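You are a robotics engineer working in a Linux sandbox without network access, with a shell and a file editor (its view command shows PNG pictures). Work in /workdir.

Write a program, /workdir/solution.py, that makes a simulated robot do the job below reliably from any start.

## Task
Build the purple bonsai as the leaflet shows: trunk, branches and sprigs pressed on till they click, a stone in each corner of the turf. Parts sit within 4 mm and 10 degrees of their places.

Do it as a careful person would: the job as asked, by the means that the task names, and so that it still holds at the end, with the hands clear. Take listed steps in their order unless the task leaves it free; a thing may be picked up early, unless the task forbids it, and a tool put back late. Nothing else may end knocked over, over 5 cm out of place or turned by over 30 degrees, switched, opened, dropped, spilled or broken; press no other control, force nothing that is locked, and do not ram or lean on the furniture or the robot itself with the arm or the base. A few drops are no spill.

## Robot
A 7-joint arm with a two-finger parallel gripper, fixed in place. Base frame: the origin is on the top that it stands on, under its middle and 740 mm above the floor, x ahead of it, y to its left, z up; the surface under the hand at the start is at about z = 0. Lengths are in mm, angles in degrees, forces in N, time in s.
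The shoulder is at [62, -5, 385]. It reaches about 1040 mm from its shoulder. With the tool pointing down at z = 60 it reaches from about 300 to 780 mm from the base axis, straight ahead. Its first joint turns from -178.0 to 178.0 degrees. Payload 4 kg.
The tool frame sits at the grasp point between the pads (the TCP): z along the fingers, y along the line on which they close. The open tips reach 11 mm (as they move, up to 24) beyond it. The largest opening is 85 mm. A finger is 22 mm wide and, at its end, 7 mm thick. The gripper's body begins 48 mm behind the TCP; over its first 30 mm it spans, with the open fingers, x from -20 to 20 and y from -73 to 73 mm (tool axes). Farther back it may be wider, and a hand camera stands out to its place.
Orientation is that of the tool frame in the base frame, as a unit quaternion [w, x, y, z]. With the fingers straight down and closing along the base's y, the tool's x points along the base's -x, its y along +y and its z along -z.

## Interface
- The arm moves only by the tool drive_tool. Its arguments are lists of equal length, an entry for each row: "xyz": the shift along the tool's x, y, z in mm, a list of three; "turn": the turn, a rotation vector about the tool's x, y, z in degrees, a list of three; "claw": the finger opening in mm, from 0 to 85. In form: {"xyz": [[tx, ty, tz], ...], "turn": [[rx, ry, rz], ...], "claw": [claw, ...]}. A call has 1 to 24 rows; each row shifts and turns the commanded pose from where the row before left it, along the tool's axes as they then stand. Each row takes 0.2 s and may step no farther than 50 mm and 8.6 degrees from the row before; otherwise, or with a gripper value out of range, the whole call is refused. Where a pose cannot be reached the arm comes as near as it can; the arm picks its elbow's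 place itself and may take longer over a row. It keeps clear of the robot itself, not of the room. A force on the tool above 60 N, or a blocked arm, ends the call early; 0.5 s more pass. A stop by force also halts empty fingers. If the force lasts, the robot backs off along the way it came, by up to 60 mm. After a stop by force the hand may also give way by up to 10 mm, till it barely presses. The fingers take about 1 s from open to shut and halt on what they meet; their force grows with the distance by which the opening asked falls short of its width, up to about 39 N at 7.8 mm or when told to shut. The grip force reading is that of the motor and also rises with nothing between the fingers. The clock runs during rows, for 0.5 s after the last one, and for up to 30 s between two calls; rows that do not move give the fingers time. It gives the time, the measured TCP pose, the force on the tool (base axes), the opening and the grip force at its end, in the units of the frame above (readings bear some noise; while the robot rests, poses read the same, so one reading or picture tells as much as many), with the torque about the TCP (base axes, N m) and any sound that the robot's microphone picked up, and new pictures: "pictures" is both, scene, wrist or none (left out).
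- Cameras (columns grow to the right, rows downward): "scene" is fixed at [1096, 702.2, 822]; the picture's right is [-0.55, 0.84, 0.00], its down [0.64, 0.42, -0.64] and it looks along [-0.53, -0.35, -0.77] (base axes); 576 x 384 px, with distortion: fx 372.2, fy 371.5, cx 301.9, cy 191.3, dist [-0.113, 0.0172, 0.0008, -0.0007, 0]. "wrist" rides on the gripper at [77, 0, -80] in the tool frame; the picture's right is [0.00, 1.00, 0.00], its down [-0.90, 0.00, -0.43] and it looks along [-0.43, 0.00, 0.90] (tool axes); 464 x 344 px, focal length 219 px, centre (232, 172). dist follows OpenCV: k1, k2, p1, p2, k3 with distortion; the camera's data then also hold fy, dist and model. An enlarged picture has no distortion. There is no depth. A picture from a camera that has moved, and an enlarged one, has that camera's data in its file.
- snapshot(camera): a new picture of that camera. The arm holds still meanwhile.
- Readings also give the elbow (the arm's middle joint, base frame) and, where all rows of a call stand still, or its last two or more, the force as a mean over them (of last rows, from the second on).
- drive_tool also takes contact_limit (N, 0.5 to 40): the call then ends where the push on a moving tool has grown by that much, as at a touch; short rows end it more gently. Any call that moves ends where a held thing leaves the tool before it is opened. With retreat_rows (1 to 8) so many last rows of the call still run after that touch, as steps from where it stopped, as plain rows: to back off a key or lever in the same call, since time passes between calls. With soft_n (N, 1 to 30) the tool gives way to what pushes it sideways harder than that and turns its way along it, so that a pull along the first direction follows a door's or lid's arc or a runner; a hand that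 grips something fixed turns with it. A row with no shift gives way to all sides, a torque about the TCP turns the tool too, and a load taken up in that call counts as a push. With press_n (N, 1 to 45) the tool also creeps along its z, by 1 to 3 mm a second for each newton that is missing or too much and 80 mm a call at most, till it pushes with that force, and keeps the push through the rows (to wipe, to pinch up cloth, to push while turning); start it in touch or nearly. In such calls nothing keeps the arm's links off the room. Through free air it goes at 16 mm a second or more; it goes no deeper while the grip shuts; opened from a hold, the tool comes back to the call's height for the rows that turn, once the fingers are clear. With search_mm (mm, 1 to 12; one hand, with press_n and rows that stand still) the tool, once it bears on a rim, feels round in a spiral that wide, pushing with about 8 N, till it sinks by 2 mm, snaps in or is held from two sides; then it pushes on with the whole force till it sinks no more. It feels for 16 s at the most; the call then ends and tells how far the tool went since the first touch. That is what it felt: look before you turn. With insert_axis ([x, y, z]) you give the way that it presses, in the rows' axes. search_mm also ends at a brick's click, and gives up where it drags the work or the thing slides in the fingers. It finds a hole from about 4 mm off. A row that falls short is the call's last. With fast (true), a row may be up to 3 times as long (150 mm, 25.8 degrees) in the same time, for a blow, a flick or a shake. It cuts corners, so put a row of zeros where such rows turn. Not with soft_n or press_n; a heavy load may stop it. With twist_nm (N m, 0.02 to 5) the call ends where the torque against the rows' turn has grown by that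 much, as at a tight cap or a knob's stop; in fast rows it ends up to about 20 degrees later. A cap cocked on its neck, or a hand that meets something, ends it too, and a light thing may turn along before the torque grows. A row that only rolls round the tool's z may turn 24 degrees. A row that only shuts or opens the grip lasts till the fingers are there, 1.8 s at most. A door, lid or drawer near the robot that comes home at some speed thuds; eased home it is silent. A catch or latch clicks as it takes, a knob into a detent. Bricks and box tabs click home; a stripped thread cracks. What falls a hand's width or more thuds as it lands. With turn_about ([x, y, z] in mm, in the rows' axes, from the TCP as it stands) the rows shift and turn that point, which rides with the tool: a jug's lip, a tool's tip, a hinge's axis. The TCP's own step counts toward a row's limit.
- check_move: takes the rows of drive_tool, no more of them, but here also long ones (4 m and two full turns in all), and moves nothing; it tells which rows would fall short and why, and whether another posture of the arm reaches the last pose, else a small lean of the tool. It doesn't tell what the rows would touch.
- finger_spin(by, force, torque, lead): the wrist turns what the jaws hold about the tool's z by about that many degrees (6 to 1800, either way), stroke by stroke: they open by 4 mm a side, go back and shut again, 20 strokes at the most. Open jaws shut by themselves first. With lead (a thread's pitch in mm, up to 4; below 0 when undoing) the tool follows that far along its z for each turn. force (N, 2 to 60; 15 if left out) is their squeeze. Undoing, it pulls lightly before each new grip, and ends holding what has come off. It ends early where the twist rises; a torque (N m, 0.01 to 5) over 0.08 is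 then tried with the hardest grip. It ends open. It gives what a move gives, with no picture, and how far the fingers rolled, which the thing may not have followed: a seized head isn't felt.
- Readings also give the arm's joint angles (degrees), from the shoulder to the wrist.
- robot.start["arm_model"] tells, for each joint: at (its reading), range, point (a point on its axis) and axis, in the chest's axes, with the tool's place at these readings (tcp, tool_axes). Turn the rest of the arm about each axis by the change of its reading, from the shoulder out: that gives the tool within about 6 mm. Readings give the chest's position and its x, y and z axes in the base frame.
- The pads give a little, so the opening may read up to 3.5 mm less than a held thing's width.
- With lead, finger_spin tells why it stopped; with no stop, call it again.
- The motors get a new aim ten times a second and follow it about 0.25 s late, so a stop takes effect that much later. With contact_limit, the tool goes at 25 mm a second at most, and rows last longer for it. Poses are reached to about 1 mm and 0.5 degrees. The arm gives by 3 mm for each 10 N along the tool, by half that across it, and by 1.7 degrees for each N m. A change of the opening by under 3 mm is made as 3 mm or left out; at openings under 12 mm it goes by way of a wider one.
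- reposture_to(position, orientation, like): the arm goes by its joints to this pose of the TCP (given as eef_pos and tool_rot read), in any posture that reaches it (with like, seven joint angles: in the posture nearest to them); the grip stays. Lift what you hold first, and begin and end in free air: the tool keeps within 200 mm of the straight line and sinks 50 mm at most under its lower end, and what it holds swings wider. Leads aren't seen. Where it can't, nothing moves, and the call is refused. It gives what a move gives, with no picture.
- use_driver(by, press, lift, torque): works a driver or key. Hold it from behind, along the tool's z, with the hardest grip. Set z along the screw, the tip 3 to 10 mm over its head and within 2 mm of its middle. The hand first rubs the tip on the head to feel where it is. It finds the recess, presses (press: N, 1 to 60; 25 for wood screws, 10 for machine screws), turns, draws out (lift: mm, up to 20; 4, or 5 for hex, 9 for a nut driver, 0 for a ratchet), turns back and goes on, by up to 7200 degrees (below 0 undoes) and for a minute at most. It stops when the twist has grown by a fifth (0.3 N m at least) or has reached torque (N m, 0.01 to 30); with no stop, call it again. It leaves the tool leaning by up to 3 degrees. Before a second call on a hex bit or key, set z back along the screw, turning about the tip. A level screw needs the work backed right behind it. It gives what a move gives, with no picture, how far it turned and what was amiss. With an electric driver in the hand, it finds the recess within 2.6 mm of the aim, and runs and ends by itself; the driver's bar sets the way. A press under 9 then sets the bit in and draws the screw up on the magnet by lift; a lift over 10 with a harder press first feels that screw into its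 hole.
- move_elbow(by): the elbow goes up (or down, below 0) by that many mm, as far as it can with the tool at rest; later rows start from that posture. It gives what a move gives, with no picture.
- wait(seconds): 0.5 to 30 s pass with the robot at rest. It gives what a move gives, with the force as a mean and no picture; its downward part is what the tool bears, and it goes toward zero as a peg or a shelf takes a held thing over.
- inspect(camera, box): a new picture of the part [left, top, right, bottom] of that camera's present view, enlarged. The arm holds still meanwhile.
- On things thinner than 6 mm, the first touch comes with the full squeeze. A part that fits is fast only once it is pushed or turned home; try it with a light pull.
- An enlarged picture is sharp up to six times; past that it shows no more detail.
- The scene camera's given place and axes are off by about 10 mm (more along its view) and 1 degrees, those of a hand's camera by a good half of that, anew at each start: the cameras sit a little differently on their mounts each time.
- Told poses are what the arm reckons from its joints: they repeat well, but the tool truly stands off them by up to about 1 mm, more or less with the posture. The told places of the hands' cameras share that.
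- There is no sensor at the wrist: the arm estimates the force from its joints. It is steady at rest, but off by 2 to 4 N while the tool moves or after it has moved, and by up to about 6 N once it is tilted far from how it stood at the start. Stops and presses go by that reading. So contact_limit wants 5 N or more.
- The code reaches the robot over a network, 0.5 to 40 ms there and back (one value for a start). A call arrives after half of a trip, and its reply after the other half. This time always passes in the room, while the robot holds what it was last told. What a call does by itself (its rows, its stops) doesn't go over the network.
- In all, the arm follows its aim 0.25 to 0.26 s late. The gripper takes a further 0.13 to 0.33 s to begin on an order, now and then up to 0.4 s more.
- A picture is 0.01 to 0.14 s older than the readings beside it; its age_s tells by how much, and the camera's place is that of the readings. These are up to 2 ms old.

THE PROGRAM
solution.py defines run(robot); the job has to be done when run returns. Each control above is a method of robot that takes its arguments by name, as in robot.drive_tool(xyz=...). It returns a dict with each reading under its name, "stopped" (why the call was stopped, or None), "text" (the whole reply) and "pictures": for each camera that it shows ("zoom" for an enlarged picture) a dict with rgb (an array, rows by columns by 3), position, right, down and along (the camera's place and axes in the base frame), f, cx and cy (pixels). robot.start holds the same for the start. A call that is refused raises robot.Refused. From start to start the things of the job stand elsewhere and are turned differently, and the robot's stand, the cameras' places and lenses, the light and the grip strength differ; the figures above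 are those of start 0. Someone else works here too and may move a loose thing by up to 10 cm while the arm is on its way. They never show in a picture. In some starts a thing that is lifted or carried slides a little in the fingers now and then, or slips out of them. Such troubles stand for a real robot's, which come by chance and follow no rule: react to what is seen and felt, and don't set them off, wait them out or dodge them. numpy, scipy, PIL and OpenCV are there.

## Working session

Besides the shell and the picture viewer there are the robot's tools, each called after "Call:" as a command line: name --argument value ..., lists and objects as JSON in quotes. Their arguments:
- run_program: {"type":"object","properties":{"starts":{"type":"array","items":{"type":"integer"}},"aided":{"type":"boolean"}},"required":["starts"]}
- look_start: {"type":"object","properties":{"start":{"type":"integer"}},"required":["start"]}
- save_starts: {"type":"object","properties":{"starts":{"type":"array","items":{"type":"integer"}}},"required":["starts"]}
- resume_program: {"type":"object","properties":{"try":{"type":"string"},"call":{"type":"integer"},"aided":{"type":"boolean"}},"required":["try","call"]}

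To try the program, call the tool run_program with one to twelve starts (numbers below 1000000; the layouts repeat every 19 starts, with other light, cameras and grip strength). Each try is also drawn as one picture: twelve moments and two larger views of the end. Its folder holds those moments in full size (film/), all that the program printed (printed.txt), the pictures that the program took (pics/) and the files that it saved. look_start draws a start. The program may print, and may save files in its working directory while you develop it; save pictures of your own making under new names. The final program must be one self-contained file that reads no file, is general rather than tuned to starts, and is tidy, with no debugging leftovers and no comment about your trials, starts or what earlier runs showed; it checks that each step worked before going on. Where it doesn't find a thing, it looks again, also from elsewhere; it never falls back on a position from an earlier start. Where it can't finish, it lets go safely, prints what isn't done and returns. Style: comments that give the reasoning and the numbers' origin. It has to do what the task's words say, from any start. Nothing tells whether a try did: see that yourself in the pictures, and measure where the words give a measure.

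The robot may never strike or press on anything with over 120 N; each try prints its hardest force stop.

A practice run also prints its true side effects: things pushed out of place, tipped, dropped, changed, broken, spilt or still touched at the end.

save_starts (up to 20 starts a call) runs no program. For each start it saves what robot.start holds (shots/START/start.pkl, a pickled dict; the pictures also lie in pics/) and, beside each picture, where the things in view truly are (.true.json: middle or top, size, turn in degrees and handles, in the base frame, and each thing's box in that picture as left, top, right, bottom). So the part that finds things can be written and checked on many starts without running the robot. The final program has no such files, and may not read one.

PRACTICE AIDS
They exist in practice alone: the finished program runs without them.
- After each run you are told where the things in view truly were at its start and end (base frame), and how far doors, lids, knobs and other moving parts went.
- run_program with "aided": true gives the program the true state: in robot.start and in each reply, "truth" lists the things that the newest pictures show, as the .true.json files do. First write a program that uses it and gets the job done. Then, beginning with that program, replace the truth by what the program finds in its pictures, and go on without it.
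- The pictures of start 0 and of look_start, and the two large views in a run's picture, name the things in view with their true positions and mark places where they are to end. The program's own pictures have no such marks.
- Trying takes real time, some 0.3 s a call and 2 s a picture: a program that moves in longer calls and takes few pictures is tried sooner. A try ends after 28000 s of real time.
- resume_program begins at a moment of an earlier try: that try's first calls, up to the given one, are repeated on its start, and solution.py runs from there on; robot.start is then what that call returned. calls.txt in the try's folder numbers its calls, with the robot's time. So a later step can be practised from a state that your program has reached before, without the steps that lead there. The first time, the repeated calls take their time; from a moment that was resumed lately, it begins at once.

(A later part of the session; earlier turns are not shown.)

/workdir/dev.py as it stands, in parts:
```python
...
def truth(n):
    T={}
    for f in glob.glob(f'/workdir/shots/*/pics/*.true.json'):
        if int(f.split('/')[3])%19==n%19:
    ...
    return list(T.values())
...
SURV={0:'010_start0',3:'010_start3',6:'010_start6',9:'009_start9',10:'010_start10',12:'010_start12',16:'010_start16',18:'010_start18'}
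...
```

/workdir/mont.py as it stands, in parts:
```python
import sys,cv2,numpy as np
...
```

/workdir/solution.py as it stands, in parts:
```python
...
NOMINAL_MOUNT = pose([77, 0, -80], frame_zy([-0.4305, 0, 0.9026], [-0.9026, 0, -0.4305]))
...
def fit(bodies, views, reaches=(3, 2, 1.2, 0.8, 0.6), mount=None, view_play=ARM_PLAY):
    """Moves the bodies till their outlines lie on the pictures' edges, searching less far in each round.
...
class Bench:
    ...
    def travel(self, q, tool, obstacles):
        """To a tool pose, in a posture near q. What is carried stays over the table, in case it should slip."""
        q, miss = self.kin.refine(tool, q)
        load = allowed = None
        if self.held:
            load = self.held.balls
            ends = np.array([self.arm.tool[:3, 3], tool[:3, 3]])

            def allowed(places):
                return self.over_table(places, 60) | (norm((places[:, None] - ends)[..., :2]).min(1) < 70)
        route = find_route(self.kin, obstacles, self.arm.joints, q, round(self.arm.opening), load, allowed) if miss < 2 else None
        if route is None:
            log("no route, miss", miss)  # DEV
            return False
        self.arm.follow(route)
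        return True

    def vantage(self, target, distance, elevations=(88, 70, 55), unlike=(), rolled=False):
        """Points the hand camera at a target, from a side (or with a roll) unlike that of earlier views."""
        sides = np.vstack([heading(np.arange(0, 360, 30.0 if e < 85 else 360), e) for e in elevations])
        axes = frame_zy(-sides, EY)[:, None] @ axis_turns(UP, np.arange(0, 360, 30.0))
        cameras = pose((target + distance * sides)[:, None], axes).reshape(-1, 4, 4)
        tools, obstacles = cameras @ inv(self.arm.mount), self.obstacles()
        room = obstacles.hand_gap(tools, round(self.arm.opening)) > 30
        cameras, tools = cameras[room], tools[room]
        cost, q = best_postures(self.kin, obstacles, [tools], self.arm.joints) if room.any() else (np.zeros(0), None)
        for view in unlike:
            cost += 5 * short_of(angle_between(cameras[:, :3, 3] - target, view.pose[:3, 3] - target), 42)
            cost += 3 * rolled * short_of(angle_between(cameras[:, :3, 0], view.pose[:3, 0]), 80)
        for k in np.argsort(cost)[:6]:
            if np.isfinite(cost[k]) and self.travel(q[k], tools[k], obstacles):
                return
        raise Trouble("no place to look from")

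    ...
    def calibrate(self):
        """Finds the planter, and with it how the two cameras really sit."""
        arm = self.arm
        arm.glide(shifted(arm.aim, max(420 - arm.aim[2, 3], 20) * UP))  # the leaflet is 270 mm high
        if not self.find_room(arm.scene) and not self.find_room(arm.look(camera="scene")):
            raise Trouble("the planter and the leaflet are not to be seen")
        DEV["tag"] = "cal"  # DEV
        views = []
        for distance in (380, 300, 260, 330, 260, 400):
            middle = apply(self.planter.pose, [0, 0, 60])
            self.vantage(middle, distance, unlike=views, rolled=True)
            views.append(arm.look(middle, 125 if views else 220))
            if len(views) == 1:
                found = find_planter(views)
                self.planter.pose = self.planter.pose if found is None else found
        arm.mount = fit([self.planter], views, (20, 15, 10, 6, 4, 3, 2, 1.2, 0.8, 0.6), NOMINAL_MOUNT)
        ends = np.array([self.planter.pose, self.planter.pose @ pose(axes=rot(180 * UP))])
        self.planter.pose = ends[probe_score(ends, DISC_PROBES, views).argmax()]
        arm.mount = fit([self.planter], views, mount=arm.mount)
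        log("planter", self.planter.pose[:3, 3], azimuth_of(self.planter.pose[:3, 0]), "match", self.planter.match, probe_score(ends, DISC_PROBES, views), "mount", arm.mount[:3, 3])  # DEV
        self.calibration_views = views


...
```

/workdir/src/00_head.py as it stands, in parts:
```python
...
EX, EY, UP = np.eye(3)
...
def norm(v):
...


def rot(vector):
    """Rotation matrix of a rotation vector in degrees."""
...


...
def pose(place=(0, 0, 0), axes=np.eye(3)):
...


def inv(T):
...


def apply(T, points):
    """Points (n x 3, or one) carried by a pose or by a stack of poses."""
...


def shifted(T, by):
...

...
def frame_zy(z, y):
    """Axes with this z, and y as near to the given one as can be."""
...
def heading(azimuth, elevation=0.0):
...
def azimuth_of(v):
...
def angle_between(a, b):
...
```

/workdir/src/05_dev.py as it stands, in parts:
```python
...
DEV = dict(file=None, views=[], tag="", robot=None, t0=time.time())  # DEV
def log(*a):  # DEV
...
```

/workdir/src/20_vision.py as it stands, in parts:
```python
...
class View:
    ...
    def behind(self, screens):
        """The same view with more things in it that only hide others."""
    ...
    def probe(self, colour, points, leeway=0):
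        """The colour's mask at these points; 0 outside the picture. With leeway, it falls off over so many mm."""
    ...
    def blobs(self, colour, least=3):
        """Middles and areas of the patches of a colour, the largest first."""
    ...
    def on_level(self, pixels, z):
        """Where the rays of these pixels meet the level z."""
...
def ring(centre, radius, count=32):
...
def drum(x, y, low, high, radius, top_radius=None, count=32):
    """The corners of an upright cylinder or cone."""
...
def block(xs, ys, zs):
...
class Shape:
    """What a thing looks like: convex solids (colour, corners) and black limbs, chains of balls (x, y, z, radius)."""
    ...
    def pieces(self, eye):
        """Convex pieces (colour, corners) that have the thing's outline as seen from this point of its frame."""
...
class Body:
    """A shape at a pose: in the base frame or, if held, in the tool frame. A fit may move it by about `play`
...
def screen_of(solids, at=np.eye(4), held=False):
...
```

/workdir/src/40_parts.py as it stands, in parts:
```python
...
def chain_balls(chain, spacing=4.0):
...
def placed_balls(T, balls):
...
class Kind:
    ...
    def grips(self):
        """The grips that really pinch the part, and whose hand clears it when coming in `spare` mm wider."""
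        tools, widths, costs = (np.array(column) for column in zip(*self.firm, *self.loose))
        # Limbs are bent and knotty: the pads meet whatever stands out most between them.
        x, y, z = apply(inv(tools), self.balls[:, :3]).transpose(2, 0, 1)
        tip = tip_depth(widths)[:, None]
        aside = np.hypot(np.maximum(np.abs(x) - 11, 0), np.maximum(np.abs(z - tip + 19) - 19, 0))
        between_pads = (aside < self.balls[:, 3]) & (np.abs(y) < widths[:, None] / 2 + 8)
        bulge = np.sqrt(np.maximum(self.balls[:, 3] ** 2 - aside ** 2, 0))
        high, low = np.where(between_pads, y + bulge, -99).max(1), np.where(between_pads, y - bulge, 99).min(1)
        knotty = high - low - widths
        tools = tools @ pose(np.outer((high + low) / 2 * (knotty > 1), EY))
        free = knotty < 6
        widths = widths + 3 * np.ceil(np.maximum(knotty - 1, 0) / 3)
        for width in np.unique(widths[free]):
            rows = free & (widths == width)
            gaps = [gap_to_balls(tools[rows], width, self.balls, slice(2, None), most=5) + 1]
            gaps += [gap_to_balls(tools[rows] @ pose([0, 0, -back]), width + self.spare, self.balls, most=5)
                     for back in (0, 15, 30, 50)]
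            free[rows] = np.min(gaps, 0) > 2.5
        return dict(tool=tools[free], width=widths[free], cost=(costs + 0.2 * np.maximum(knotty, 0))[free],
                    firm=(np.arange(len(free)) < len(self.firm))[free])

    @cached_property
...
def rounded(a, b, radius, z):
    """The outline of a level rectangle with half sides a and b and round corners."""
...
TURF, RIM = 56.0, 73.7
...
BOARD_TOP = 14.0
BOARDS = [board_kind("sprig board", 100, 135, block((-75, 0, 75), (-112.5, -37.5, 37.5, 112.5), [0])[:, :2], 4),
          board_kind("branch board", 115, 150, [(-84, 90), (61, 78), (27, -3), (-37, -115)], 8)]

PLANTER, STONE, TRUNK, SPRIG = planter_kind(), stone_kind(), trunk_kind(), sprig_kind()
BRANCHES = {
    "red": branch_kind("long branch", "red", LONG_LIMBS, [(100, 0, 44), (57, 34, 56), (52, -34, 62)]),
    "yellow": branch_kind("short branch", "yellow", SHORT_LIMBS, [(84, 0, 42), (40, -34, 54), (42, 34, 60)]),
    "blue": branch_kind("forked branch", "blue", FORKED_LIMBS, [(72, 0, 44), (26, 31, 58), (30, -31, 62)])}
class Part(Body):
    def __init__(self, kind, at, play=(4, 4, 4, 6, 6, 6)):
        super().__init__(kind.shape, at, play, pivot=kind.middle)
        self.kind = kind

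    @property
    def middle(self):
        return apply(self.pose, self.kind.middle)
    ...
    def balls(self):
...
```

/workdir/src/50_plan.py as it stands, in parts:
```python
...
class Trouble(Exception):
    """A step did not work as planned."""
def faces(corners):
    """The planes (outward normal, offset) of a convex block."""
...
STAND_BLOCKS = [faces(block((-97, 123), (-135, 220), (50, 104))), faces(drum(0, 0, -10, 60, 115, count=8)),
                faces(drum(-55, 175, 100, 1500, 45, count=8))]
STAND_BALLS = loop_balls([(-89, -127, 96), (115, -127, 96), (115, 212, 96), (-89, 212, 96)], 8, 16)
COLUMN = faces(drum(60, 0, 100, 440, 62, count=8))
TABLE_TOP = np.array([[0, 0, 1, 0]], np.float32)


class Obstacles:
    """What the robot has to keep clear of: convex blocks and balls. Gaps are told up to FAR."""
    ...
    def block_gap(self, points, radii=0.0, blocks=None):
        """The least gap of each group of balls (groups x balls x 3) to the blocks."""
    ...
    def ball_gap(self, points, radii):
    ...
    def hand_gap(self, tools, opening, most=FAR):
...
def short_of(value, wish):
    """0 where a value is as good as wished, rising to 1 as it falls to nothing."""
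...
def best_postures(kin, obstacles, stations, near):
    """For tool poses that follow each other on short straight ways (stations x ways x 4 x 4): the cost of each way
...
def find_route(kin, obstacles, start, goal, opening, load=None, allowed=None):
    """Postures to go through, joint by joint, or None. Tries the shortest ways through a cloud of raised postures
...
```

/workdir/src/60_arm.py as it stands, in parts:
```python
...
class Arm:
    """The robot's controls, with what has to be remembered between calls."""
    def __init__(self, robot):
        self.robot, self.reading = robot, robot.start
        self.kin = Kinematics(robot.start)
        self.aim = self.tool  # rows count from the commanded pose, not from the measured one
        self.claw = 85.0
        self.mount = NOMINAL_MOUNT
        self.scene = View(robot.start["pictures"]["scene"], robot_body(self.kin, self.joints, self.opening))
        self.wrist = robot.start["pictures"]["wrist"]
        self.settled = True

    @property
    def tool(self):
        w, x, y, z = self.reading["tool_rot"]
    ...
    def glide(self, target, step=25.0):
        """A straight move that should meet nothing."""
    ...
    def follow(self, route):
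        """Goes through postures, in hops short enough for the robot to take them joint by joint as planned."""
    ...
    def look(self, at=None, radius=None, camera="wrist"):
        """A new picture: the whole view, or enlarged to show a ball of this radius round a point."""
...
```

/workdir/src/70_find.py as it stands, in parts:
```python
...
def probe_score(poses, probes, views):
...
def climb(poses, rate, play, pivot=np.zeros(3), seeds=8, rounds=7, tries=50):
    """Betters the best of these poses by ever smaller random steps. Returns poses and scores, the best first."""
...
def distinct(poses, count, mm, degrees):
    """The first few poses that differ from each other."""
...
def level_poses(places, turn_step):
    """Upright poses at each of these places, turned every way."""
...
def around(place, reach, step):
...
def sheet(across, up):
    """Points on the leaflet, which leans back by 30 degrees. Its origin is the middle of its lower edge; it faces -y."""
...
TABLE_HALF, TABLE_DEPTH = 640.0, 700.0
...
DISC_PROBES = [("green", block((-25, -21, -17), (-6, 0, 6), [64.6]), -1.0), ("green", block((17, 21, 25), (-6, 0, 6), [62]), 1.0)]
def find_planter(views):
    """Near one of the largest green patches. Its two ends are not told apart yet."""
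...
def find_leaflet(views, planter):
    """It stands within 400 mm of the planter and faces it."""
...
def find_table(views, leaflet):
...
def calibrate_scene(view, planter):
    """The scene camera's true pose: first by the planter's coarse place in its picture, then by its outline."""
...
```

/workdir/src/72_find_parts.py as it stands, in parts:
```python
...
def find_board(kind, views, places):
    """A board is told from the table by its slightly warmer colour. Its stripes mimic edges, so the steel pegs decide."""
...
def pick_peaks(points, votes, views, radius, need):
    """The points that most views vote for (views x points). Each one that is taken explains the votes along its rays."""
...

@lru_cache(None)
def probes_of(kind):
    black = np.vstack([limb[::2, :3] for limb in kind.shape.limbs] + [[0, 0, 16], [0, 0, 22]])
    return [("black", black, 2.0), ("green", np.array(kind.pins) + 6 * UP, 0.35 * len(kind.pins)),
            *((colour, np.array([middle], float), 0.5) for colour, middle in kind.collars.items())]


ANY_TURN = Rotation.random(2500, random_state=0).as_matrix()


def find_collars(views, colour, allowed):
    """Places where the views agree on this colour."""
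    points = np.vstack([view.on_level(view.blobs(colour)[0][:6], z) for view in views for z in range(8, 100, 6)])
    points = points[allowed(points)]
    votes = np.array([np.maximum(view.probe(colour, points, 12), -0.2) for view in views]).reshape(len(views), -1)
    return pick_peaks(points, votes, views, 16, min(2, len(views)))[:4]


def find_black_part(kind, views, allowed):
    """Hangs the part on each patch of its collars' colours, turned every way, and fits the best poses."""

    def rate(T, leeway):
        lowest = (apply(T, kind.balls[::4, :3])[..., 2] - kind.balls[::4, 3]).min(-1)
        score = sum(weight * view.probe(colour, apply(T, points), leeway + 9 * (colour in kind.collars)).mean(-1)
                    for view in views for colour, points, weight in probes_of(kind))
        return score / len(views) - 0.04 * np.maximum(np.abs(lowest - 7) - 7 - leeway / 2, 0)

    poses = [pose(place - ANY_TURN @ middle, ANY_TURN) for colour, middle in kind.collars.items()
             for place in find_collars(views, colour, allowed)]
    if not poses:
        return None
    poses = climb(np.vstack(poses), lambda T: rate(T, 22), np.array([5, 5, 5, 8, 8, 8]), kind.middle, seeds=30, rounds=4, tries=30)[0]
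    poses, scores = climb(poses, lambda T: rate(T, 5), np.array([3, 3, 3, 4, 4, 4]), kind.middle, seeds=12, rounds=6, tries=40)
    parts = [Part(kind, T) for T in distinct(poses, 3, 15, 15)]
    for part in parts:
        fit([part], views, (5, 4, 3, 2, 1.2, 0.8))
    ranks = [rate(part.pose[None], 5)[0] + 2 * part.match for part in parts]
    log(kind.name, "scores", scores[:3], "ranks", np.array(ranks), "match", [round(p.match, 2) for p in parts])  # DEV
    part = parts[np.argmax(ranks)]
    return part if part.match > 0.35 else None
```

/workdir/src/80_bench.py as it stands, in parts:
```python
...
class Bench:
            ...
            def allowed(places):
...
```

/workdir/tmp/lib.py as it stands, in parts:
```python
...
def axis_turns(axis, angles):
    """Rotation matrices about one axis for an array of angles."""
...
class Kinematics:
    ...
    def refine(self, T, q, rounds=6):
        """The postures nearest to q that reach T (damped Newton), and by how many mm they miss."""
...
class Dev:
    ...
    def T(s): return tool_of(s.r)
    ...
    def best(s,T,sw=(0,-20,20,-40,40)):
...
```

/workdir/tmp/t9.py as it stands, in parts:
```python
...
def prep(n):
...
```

View /workdir/tmp/m.png

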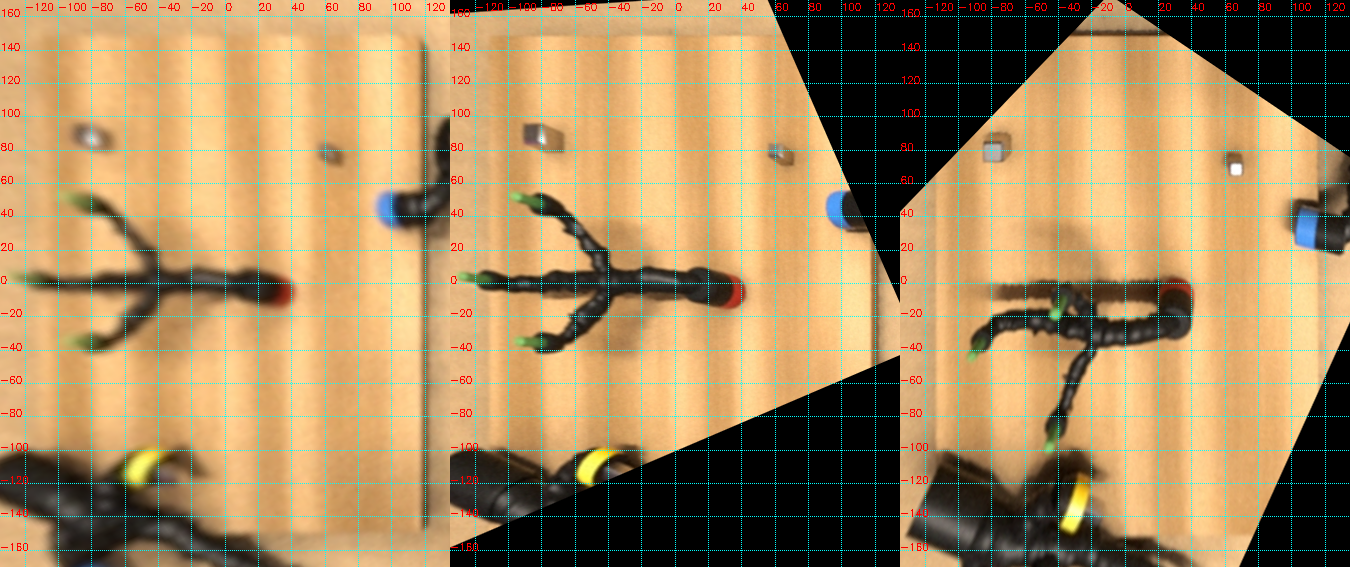

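```bash
cd /workdir && python3 - <<'E'
s=open('src/40_parts.py').read()
s=s.replace("[(-84, 90), (61, 78), (27, -3), (-37, -115)]","[(-76, 85), (65, 75), (30, -6), (-33, -121)]")
open('src/40_parts.py','w').write(s)
s=open('src/72_find_parts.py').read()
a=s.index('@lru_cache(None)\ndef probes_of')
s=s[:a]+'''@lru_cache(None)
def probes_of(kind):
    """Rows of colour, points, weight, and the leeway in mm that a collar's far side calls for."""
    black = np.vstack([limb[::2, :3] for limb in kind.shape.limbs] + [[0, 0, 16], [0, 0, 22]])
    return [("black", black, 2.0, 0), ("green", np.array(kind.pins) + 6 * UP, 0.35 * len(kind.pins), 2),
            *((colour, np.array([middle], float), 0.5, 12) for colour, middle in kind.collars.items())]


def black_score(kind, poses, views, leeway):
    """A collar that is not seen may just be hidden by the part itself, so that counts little against a pose."""
    score = 0
    for colour, points, weight, more in probes_of(kind):
        points = apply(poses, points)
        for view in views:
            score += weight * np.maximum(view.probe(colour, points, leeway + more), -0.3 if colour in kind.collars else -1).mean(-1)
    return score / len(views)


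def find_spots(views, colour, allowed):
    """Places where the views agree on a small patch of this colour; collars may show in one view only."""
    spots = [(view, view.blobs(colour)[0][:40]) for view in views]
    points = np.vstack([view.on_level(pixels, z) for view, pixels in spots for z in range(4, 110, 5)])
    points = points[allowed(points)]
    points = points[np.all([view.probe("black", points, 40) + view.probe("open", points) > -0.2 for view in views], 0)]
    votes = np.array([np.maximum(view.probe(colour, points, 8), -0.1) for view in views]).reshape(len(views), -1)
    return pick_peaks(points, votes, views, 12, min(2 if colour == "green" else 1, len(views)))[:14 if colour == "green" else 3]


ANY_TURN = Rotation.random(2000, random_state=0).as_matrix()


def black_candidates(kind, views, spots):
    """Hangs the part by its pins and collars on the spots of their colours, turned every way, and fits the best poses."""

    def rate(T, leeway):
        lowest = (apply(T, kind.balls[::5, :3])[..., 2] - kind.balls[::5, 3]).min(-1)  # it lies on the table or a board
        return black_score(kind, T, views, leeway) - 0.04 * np.maximum(np.abs(lowest - 7) - 7 - leeway / 2, 0)

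    hooks = [("green", pin + 6 * UP) for pin in kind.pins] + list(kind.collars.items())
    poses = [pose(place - ANY_TURN @ hook, ANY_TURN) for colour, hook in hooks for place in spots[colour]]
    if not poses:
        return []
    poses = np.vstack(poses)
    feet = apply(poses, np.array([[0, 0, 10], *kind.pins]))
    poses = poses[(feet[..., 2].min(-1) > -8) & (feet[..., 2].min(-1) < 50)]
    poses = climb(poses, lambda T: rate(T, 20), np.array([4, 4, 4, 8, 8, 8]), kind.middle, seeds=100, rounds=4, tries=25)[0]
    poses = climb(poses, lambda T: rate(T, 5), np.array([3, 3, 3, 4, 4, 4]), kind.middle, seeds=40, rounds=6, tries=30)[0]
    parts = [Part(kind, T) for T in distinct(poses, 4, 15, 15)]
    for part in parts:
        fit([part], views, (5, 4, 3, 2, 1.2, 0.8))
        part.rank = part.match + 0.3 * rate(part.pose[None], 5)[0]
    log(kind.name, [(round(p.rank, 2), round(p.match, 2), p.middle.round()) for p in parts])  # DEV
    return [part for part in parts if part.match > 0.38]


def find_black_parts(kinds, views, allowed):
    """The branches are much alike, so each place goes to the kind that fits it best."""
    spots = {colour: find_spots(views, colour, allowed) for colour in {"green"}.union(*(kind.collars for kind in kinds))}
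    found = []
    for part in sorted((part for kind in kinds for part in black_candidates(kind, views, spots)), key=lambda p: -p.rank):
        if all(other.kind is not part.kind and not overlap(part, other) for other in found):
            found.append(part)
    return found


def overlap(a, b):
    return (cKDTree(a.balls[:, :3]).query(b.balls[:, :3])[0] < 7).mean() > 0.15


'''
open('src/72_find_parts.py','w').write(s)
E
cat > tmp/t12.py <<'E'
import sys; sys.path.insert(0,'/workdir'); sys.path.insert(0,'/workdir/tmp')
from t9 import *
import dev
#dev.log=lambda *a: print('     ',*a)
NAMES={'trunk':'wrapped trunk'}
def bbc(p):
    P=np.vstack([c for _,c in p.kind.shape.pieces(np.array([1e4,0,0]))]); return apply(p.pose,(P.min(0)+P.max(0))/2)
if __name__=='__main__':
  for n in SURV:
    B,V,d=prep(n); tab=B['table']; TT=truth(n)
    views=[v for v in V if v.tag in ('far',)]+[v for v in V if v.tool is None][1:2]+[v for v in V if v.tag=='cal'][:1]
    ok=lambda p:(np.abs(apply(inv(tab),p)[:,0])<660)&(np.abs(apply(inv(tab),p)[:,1]-330)<360)
    out=[]; t0=time.time()
    for p in find_black_parts((TRUNK,*BRANCHES.values()),views,ok):
        t=[t for t in TT if t['name']==NAMES.get(p.kind.name,p.kind.name)][0]
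        out.append('%s %.1f/%.0f/m%.2f/r%.2f'%(p.kind.name[:5],norm(bbc(p)-t['centre']),angle_between(p.pose[:3,2],UP)-t['tilt'],p.match,p.rank))
    print(n,' '.join(out),'%.1fs'%(time.time()-t0))
E
python3 tmp/t12.py
```

```text
0 forke 1.8/-0/m0.79/r1.42 short 1.8/0/m0.80/r1.30 long  1.8/-0/m0.80/r1.14 trunk 7.0/-1/m0.41/r1.11 3.0s
3 forke 0.7/-0/m0.86/r1.61 short 1.6/1/m0.88/r1.49 long  0.9/0/m0.83/r1.44 trunk 2.7/-1/m0.69/r1.34 3.2s
6 long  1.2/-0/m0.78/r1.32 short 1.5/1/m0.84/r1.28 forke 0.9/1/m0.85/r1.23 trunk 4.8/-2/m0.65/r1.14 3.7s
9 trunk 2.8/-0/m0.69/r1.40 short 2.7/1/m0.79/r1.37 forke 2.4/2/m0.65/r1.32 long  1.5/-0/m0.72/r1.31 3.1s
10 forke 1.4/1/m0.78/r1.58 short 2.2/0/m0.80/r1.57 long  0.4/0/m0.83/r1.45 trunk 1.4/0/m0.62/r1.26 3.6s
12 forke 1.3/0/m0.89/r1.57 long  1.4/-0/m0.91/r1.46 short 1.8/0/m0.77/r1.40 trunk 2.0/0/m0.55/r1.21 3.2s
16 forke 1.2/-1/m0.80/r1.63 long  2.0/-0/m0.84/r1.42 trunk 2.1/0/m0.62/r1.38 short 3.0/0/m0.85/r1.33 3.4s
18 long  1.2/-0/m0.86/r1.68 short 3.9/-0/m0.60/r1.40 forke 0.6/2/m0.69/r1.31 trunk 5.3/-1/m0.40/r1.20 3.1s
```

```bash
cd /workdir && cat > src/80_bench.py <<'E'
# ---------------------------------------------------------------- the work bench: what is where, and moving over it

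BLACK_KINDS = (TRUNK, *BRANCHES.values())
LEAFLET = Shape([("white", sheet((-210.4, 210.4), (5, 306)))])
STAND_SCREEN = screen_of([block((-97, 123), (-135, 220), (50, 104)), drum(60, 0, 100, 440, 55, count=8), drum(-55, 175, 100, 600, 35, count=8)])
POT = np.vstack([rounded(117, 72, 14, RIM + 1), rounded(117, 72, 14, 56), rounded(102, 57, 14, 0)])


class Bench:
    def __init__(self, robot):
        self.arm = Arm(robot)
        self.kin = self.arm.kin
        self.planter = self.table = self.leaflet = self.held = None
        self.boards, self.loose = [], []
        self.built = []  # the steps that are done
        self.surveyed = False

    def tree(self):
        return [Part(step.kind, self.planter.pose @ step.seat) for step in self.built]

    def obstacles(self, without=None):
        """Till all things are found, the lowest 130 mm over the table count as taken, and the leaflet as larger."""
        doubt = 3 if self.surveyed else 35
        tent = np.vstack([sheet((-212 - doubt, 212 + doubt), (0, 308 + doubt)) - doubt * EY, block((-212, 212), (0, 260), [0])])
        rims = [chain_balls([(*a, 3), (*b, 3)], 8) for a, b in ((tent[0], tent[1]), (tent[1], tent[3]), (tent[3], tent[2]))]
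        walls = [[0, -1, 0, TABLE_DEPTH - 45], [-1, 0, 0, TABLE_HALF + 250]]  # the bamboo wall's rails; the side wall
        things = [thing for thing in (self.planter, *self.boards, *self.loose, *self.tree()) if thing is not without]
        blocks = [np.float32([[0, 0, 1, 0 if self.surveyed else -130]]), faces(apply(self.leaflet, tent)), *STAND_BLOCKS,
                  *(np.float32([wall] @ inv(self.table)) for wall in walls),
                  *(faces(apply(thing.pose, thing.kind.core)) for thing in things if thing.kind.core is not None)]
        return Obstacles(blocks, [STAND_BALLS, placed_balls(self.leaflet, np.vstack(rims))] + [thing.balls for thing in things])

    def over_table(self, points, margin):
        local = apply(inv(self.table), points)
        return (np.abs(local[..., 0]) < TABLE_HALF - margin) & (local[..., 1] > margin) & (local[..., 1] < TABLE_DEPTH - margin)

    def travel(self, q, tool, obstacles):
        """To a tool pose, in a posture near q. What is carried stays over the table, in case it should slip."""
        q, miss = self.kin.refine(tool, q)
        ends = np.array([self.arm.tool[:3, 3], tool[:3, 3]])

        def allowed(places):
            return self.over_table(places, 60) | (norm((places[:, None] - ends)[..., :2]).min(1) < 70) | (self.held is None)

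        load = self.held.balls if self.held else None
        route = find_route(self.kin, obstacles, self.arm.joints, q, round(self.arm.opening), load, allowed) if miss < 2 else None
        log("route", None if route is None else len(route), "miss %.1f" % miss, q.round())  # DEV
        if route is not None:
            self.arm.follow(route)
        return route is not None

    def vantage(self, target, distance, unlike=(), elevations=(88, 70, 55), rolled=False):
        """Shows the hand camera a target, from a side (or with a roll) unlike that of earlier views. The target is
        put 12 degrees above the picture's middle, away from the fingers."""
        obstacles = self.obstacles()
        sides = np.vstack([heading(np.arange(0, 360, 30.0 if e < 85 else 360), e) for e in elevations])
        sight = target + sides[:, None] * np.arange(55, distance, 12)[:, None]
        hidden = short_of(np.minimum(obstacles.ball_gap(sight, 0), obstacles.block_gap(sight)), 20) if self.surveyed else 0 * sides[:, 0]
        axes = frame_zy(-sides, EY)[:, None] @ axis_turns(UP, np.arange(0, 360, 30.0)) @ rot([-12, 0, 0])
        cameras = pose((target + distance * sides)[:, None], axes).reshape(-1, 4, 4)
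        tools = cameras @ inv(self.arm.mount)
        cost, q = best_postures(self.kin, obstacles, [tools], self.arm.joints)
        cost += 6 * np.repeat(hidden, axes.shape[1]) + np.where(obstacles.hand_gap(tools, round(self.arm.opening)) > 25, 0, np.inf)
        for view in unlike:
            cost += 5 * short_of(angle_between(cameras[:, :3, 3] - target, view.pose[:3, 3] - target), 42)
            cost += 3 * rolled * short_of(angle_between(cameras[:, :3, 0], view.pose[:3, 0]), 80)
        if not any(self.travel(q[k], tools[k], obstacles) for k in np.argsort(cost)[:6] if np.isfinite(cost[k])):
            if distance > 450:
                raise Trouble("no place to look from")
            self.vantage(target, distance + 90, unlike, elevations, rolled)

    def look_round(self, target, distance, radius, count, elevations=(88, 70, 55)):
        views = []
        for _ in range(count):
            self.vantage(target, distance, views, elevations)
            views.append(self.arm.look(target, radius))
        return views

    def find_room(self, view):
        planter = self.planter.pose if self.planter else find_planter([view])
        leaflet = None if planter is None else find_leaflet([view], planter)
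        if leaflet is not None:
            self.planter = self.planter or Part(PLANTER, planter, play=(15, 15, 0.5, 0.05, 0.05, 5))
            self.leaflet, self.table = leaflet, find_table([view], leaflet)
        return leaflet is not None

    def calibrate(self):
        """Finds the planter, and with it how the two cameras really sit. Returns the views."""
        arm = self.arm
        arm.glide(shifted(arm.aim, max(420 - arm.aim[2, 3], 20) * UP))  # the leaflet is 270 mm high
        if not self.find_room(arm.scene) and not self.find_room(arm.look(camera="scene")):
            raise Trouble("the planter and the leaflet are not to be seen")
        DEV["tag"] = "cal"  # DEV
        views = []
        for distance in (400, 300, 260, 330, 260, 400):
            middle = apply(self.planter.pose, [0, 0, 60])
            self.vantage(middle, distance, views, rolled=True)
            views.append(arm.look(middle, 130 if distance < 400 else 220))
            if len(views) == 1 and (found := find_planter(views)) is not None:
                self.planter.pose = found
        arm.mount = fit([self.planter], views, (20, 15, 10, 6, 4, 3, 2, 1.2, 0.8, 0.6), NOMINAL_MOUNT)
        ends = self.planter.pose @ level_poses([0, 0, 0], 180)
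        self.planter.pose = ends[probe_score(ends, DISC_PROBES, views).argmax()]
        arm.mount = fit([self.planter], views, mount=arm.mount)
        log("planter", self.planter.pose[:3, 3], azimuth_of(self.planter.pose[:3, 0]), "match", self.planter.match, probe_score(ends, DISC_PROBES, views), "mount", arm.mount[:3, 3])  # DEV
        if self.planter.match < 0.4:
            raise Trouble("the planter could not be measured")
        return views

    def screened(self, views, pot=True):
        """The views, knowing what stands in the way of the loose parts."""
        screens = [STAND_SCREEN, screen_of([sheet((-215, 215), (0, 312))], self.leaflet)] + pot * [screen_of([POT], self.planter.pose)]
        screens += [screen_of([corners for _, corners in part.shape.pieces(np.array([0, 0, 1e4]))], part.pose) for part in self.tree()]
        return [view.behind(screens) for view in views]

    def survey(self, views=()):
        """Looks over both halves of the table with both cameras, and finds everything anew."""
        arm, halves = self.arm, []
        for x in (330, -370):
            DEV["tag"] = "near" if x > 0 else "far"  # DEV
            halves.append(self.look_round(apply(self.table, [x, 240, 20]), 420, 400, 3))
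            DEV["tag"] = "scene"  # DEV
            close = arm.look(apply(self.planter.pose, [0, 0, 60]), 150, "scene")
            if not arm.scene_is_calibrated and (found := calibrate_scene(close, self.planter.pose)) is not None:
                arm.scene.pose, arm.scene_is_calibrated = found, True
                self.find_room(arm.scene)
            halves[-1].append(arm.look(apply(self.table, [-x, 240, 20]), 300, "scene"))
        (*near, far_scene), (*far, near_scene) = halves
        if arm.scene_is_calibrated:
            far_scene.pose = arm.scene.pose
            near, far = near + [near_scene], far + [far_scene]
        leaflet = Body(LEAFLET, self.leaflet, (10, 10, 0.1, 0.1, 0.1, 2))
        fit([leaflet], [view.behind([screen_of([POT], self.planter.pose)]) for view in [*views, *near, *far]], (15, 10, 6, 4, 3, 2))
        log("leaflet match", leaflet.match, (leaflet.pose - self.leaflet)[:3, 3])  # DEV
        self.leaflet, self.surveyed = leaflet.pose, True
        boards = [find_board(kind, self.screened(some), apply(self.table, block(side * np.arange(100, 550, 20), np.arange(100, 450, 20), [0])))
                  for kind, some, side in zip(BOARDS, (near, far), (1, -1))]
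        self.boards, self.loose = [board for board in boards if board], []
        self.take_stock([*views, *near, *far], apply(self.table, [0, 300, 0]), 800, (SPRIG, STONE, *BLACK_KINDS))

    def places(self, middle, radius):
        """A fine grid of points on the table, the boards and the turf, and which of them are in the planter."""
        places = around(middle * [1, 1, 0], radius, 7)
        on_leaflet, in_planter = apply(inv(self.leaflet), places), np.abs(apply(inv(self.planter.pose), places))
        inside = np.all(in_planter < [100, 55, 9], 1)
        free = inside | np.any(in_planter > [112, 67, 9], 1)
        free &= self.over_table(places, -12) & (norm(places - middle * [1, 1, 0]) < radius)
        free &= (np.abs(on_leaflet[:, 0]) > 212) | (on_leaflet[:, 1] < -5)
        for board in self.boards:
            places[np.all(np.abs(apply(inv(board.pose), places)) <= board.kind.core[-1], 1), 2] = BOARD_TOP
        places[inside, 2] = TURF
        return places[free], inside[free]

    def take_stock(self, views, middle, radius, kinds):
        """Finds the loose parts of these kinds round a point. They replace those that were thought to be there."""
        places, inside = self.places(middle, radius)
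        outer, inner = self.screened(views), self.screened(views, pot=False)
        found = []
        for kind, finder in ((SPRIG, find_sprigs), (STONE, find_stones)):
            if kind in kinds:
                found += finder(outer, places[~inside]) + (finder(inner, places[inside]) if self.built and inside.any() else [])
        wanted = [kind for kind in BLACK_KINDS if kind in kinds and all(step.kind is not kind for step in self.built)]
        if wanted:
            found += find_black_parts(wanted, inner if self.built else outer,
                                      lambda p: self.over_table(p, -50) & (norm((p - middle)[:, :2]) < radius + 60))
        found = [part for part in found if not any(overlap(part, other) for other in self.tree())]

        def outdated(old):
            in_sight = sum(view.probe("open", ring(old.middle, 12, 6)).min() > 0.5 for view in outer) >= 2
            return (any(new.kind is old.kind and (old.kind in BLACK_KINDS or norm(new.middle - old.middle) < 25) for new in found)
                    or old.kind in kinds and in_sight and norm((old.middle - middle)[:2]) < radius - 25)

        self.loose = [old for old in self.loose if not outdated(old)] + found
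        for part in found:
            part.views = inner if part.middle[2] > TURF else outer
        log("stock", [(p.kind.name[:5], *p.middle.round().astype(int).tolist(), round(float(angle_between(p.pose[:3, 2], UP)))) for p in found], len(self.loose))  # DEV
        return found


E
python3 - <<'E'
s=open('/workdir/src/60_arm.py').read()
s=s.replace('''        self.settled = True

    @property
    def tool''','''        self.settled, self.scene_is_calibrated = True, False

    @property
    def tool''')
open('/workdir/src/60_arm.py','w').write(s)
s=open('/workdir/src/50_plan.py').read()
s=s.replace("TABLE_TOP = np.array([[0, 0, 1, 0]], np.float32)\n","")
open('/workdir/src/50_plan.py','w').write(s)
s=open('/workdir/src/40_parts.py').read()
s=s.replace('''        self.kind = kind

    @property
    def middle''','''        self.kind, self.views = kind, []

    @property
    def middle''')
s=s.replace('''        return dict(tool=tools[free], width=widths[free], cost=(costs + 0.2 * np.maximum(knotty, 0))[free],
                    firm=(np.arange(len(free)) < len(self.firm))[free])
''','''        return dict(tool=tools[free], width=widths[free], cost=(costs + 0.2 * np.maximum(knotty, 0))[free],
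                    firm=(np.arange(len(free)) < len(self.firm))[free])
''')
open('/workdir/src/40_parts.py','w').write(s)
E
cat > tmp/t15.py <<'E'
import sys; sys.path.insert(0,'/workdir')
from dev import *
for k in (STONE,TRUNK,SPRIG,*BRANCHES.values()):
    t0=time.time(); g=k.grips; print(k.name,len(g['tool']),g['firm'].sum(),np.unique(g['width']),len(k.balls),'rests',[round(float(angle_between(T[:3,2],UP))) for T in k.rests],'%.1fs'%(time.time()-t0))
E
python3 tmp/t15.py
```

```text
Traceback (most recent call last):
  File "/workdir/tmp/t15.py", line 4, in <module>
    t0=time.time(); g=k.grips; print(k.name,len(g['tool']),g['firm'].sum(),np.unique(g['width']),len(k.balls),'rests',[round(float(angle_between(T[:3,2],UP))) for T in k.rests],'%.1fs'%(time.time()-t0))
                                                                                                                                                                        ^^^^^^^
  File "src", line 728, in rests
  File "scipy/spatial/_qhull.pyx", line 2492, in scipy.spatial._qhull.ConvexHull.__init__
  File "scipy/spatial/_qhull.pyx", line 356, in scipy.spatial._qhull._Qhull.__init__
scipy.spatial._qhull.QhullError: QH6154 Qhull precision error: Initial simplex is flat (facet 1 is coplanar with the interior point)

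While executing:  | qhull i Qt
Options selected for Qhull 2020.2.r 2020/08/31:
  run-id 344120414  incidence  Qtriangulate  _pre-merge  _zero-centrum
  _max-width 14  Error-roundoff 1.4e-14  _one-merge 9.7e-14
  _near-inside 4.9e-13  Visible-distance 2.8e-14  U-max-coplanar 2.8e-14
  Width-outside 5.5e-14  _wide-facet 1.7e-13  _maxoutside 1.1e-13

precision problems (corrected unless 'Q0' or an error)
      1 degenerate hyperplanes recomputed with gaussian elimination
      1 nearly singular or axis-parallel hyperplanes
      1 zero divisors during back substitute
      1 zero divisors during gaussian elimination

The input to qhull appears to be less than 3 dimensional, or a
computation has overflowed.

Qhull could not construct a clearly convex simplex from points:
- p2(v4):     0  -3.3    10
- p1(v3):    -7   3.3    10
- p4(v2):     7  -3.3    10
- p0(v1):    -7  -3.3    10

The center point is coplanar with a facet, or a vertex is coplanar
with a neighboring facet.  The maximum round off error for
computing distances is 1.4e-14.  The center point, facets and distances
to the center point are as follows:

center point    -1.75    -1.65       10

facet p1 p4 p0 distance=    0
facet p2 p4 p0 distance= -1.6
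facet p2 p1 p0 distance=    0
facet p2 p1 p4 distance=    0

These points either have a maximum or minimum x-coordinate, or
they maximize the determinant for k coordinates.  Trial points
are first selected from points that maximize a coordinate.

The min and max coordinates for each dimension are:
  0:        -7         7  difference=   14
  1:      -3.3       3.3  difference=  6.6
  2:        10        10  difference=    0

If the input should be full dimensional, you have several options that
may determine an initial simplex:
  - use 'QJ'  to joggle the input and make it full dimensional
  - use 'QbB' to scale the points to the unit cube
  - use 'QR0' to randomly rotate the input for different maximum points
  - use 'Qs'  to search all points for the initial simplex
  - use 'En'  to specify a maximum roundoff error less than 1.4e-14.
  - trace execution with 'T3' to see the determinant for each point.

If the input is lower dimensional:
  - use 'QJ' to joggle the input and make it full dimensional
  - use 'Qbk:0Bk:0' to delete coordinate k from the input.  You should
    pick the coordinate with the least range.  The hull will have the
    correct topology.
  - determine the flat containing the points, rotate the points
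    into a coordinate plane, and delete the other coordinates.
  - add one or more points to make the input full dimensional.
```

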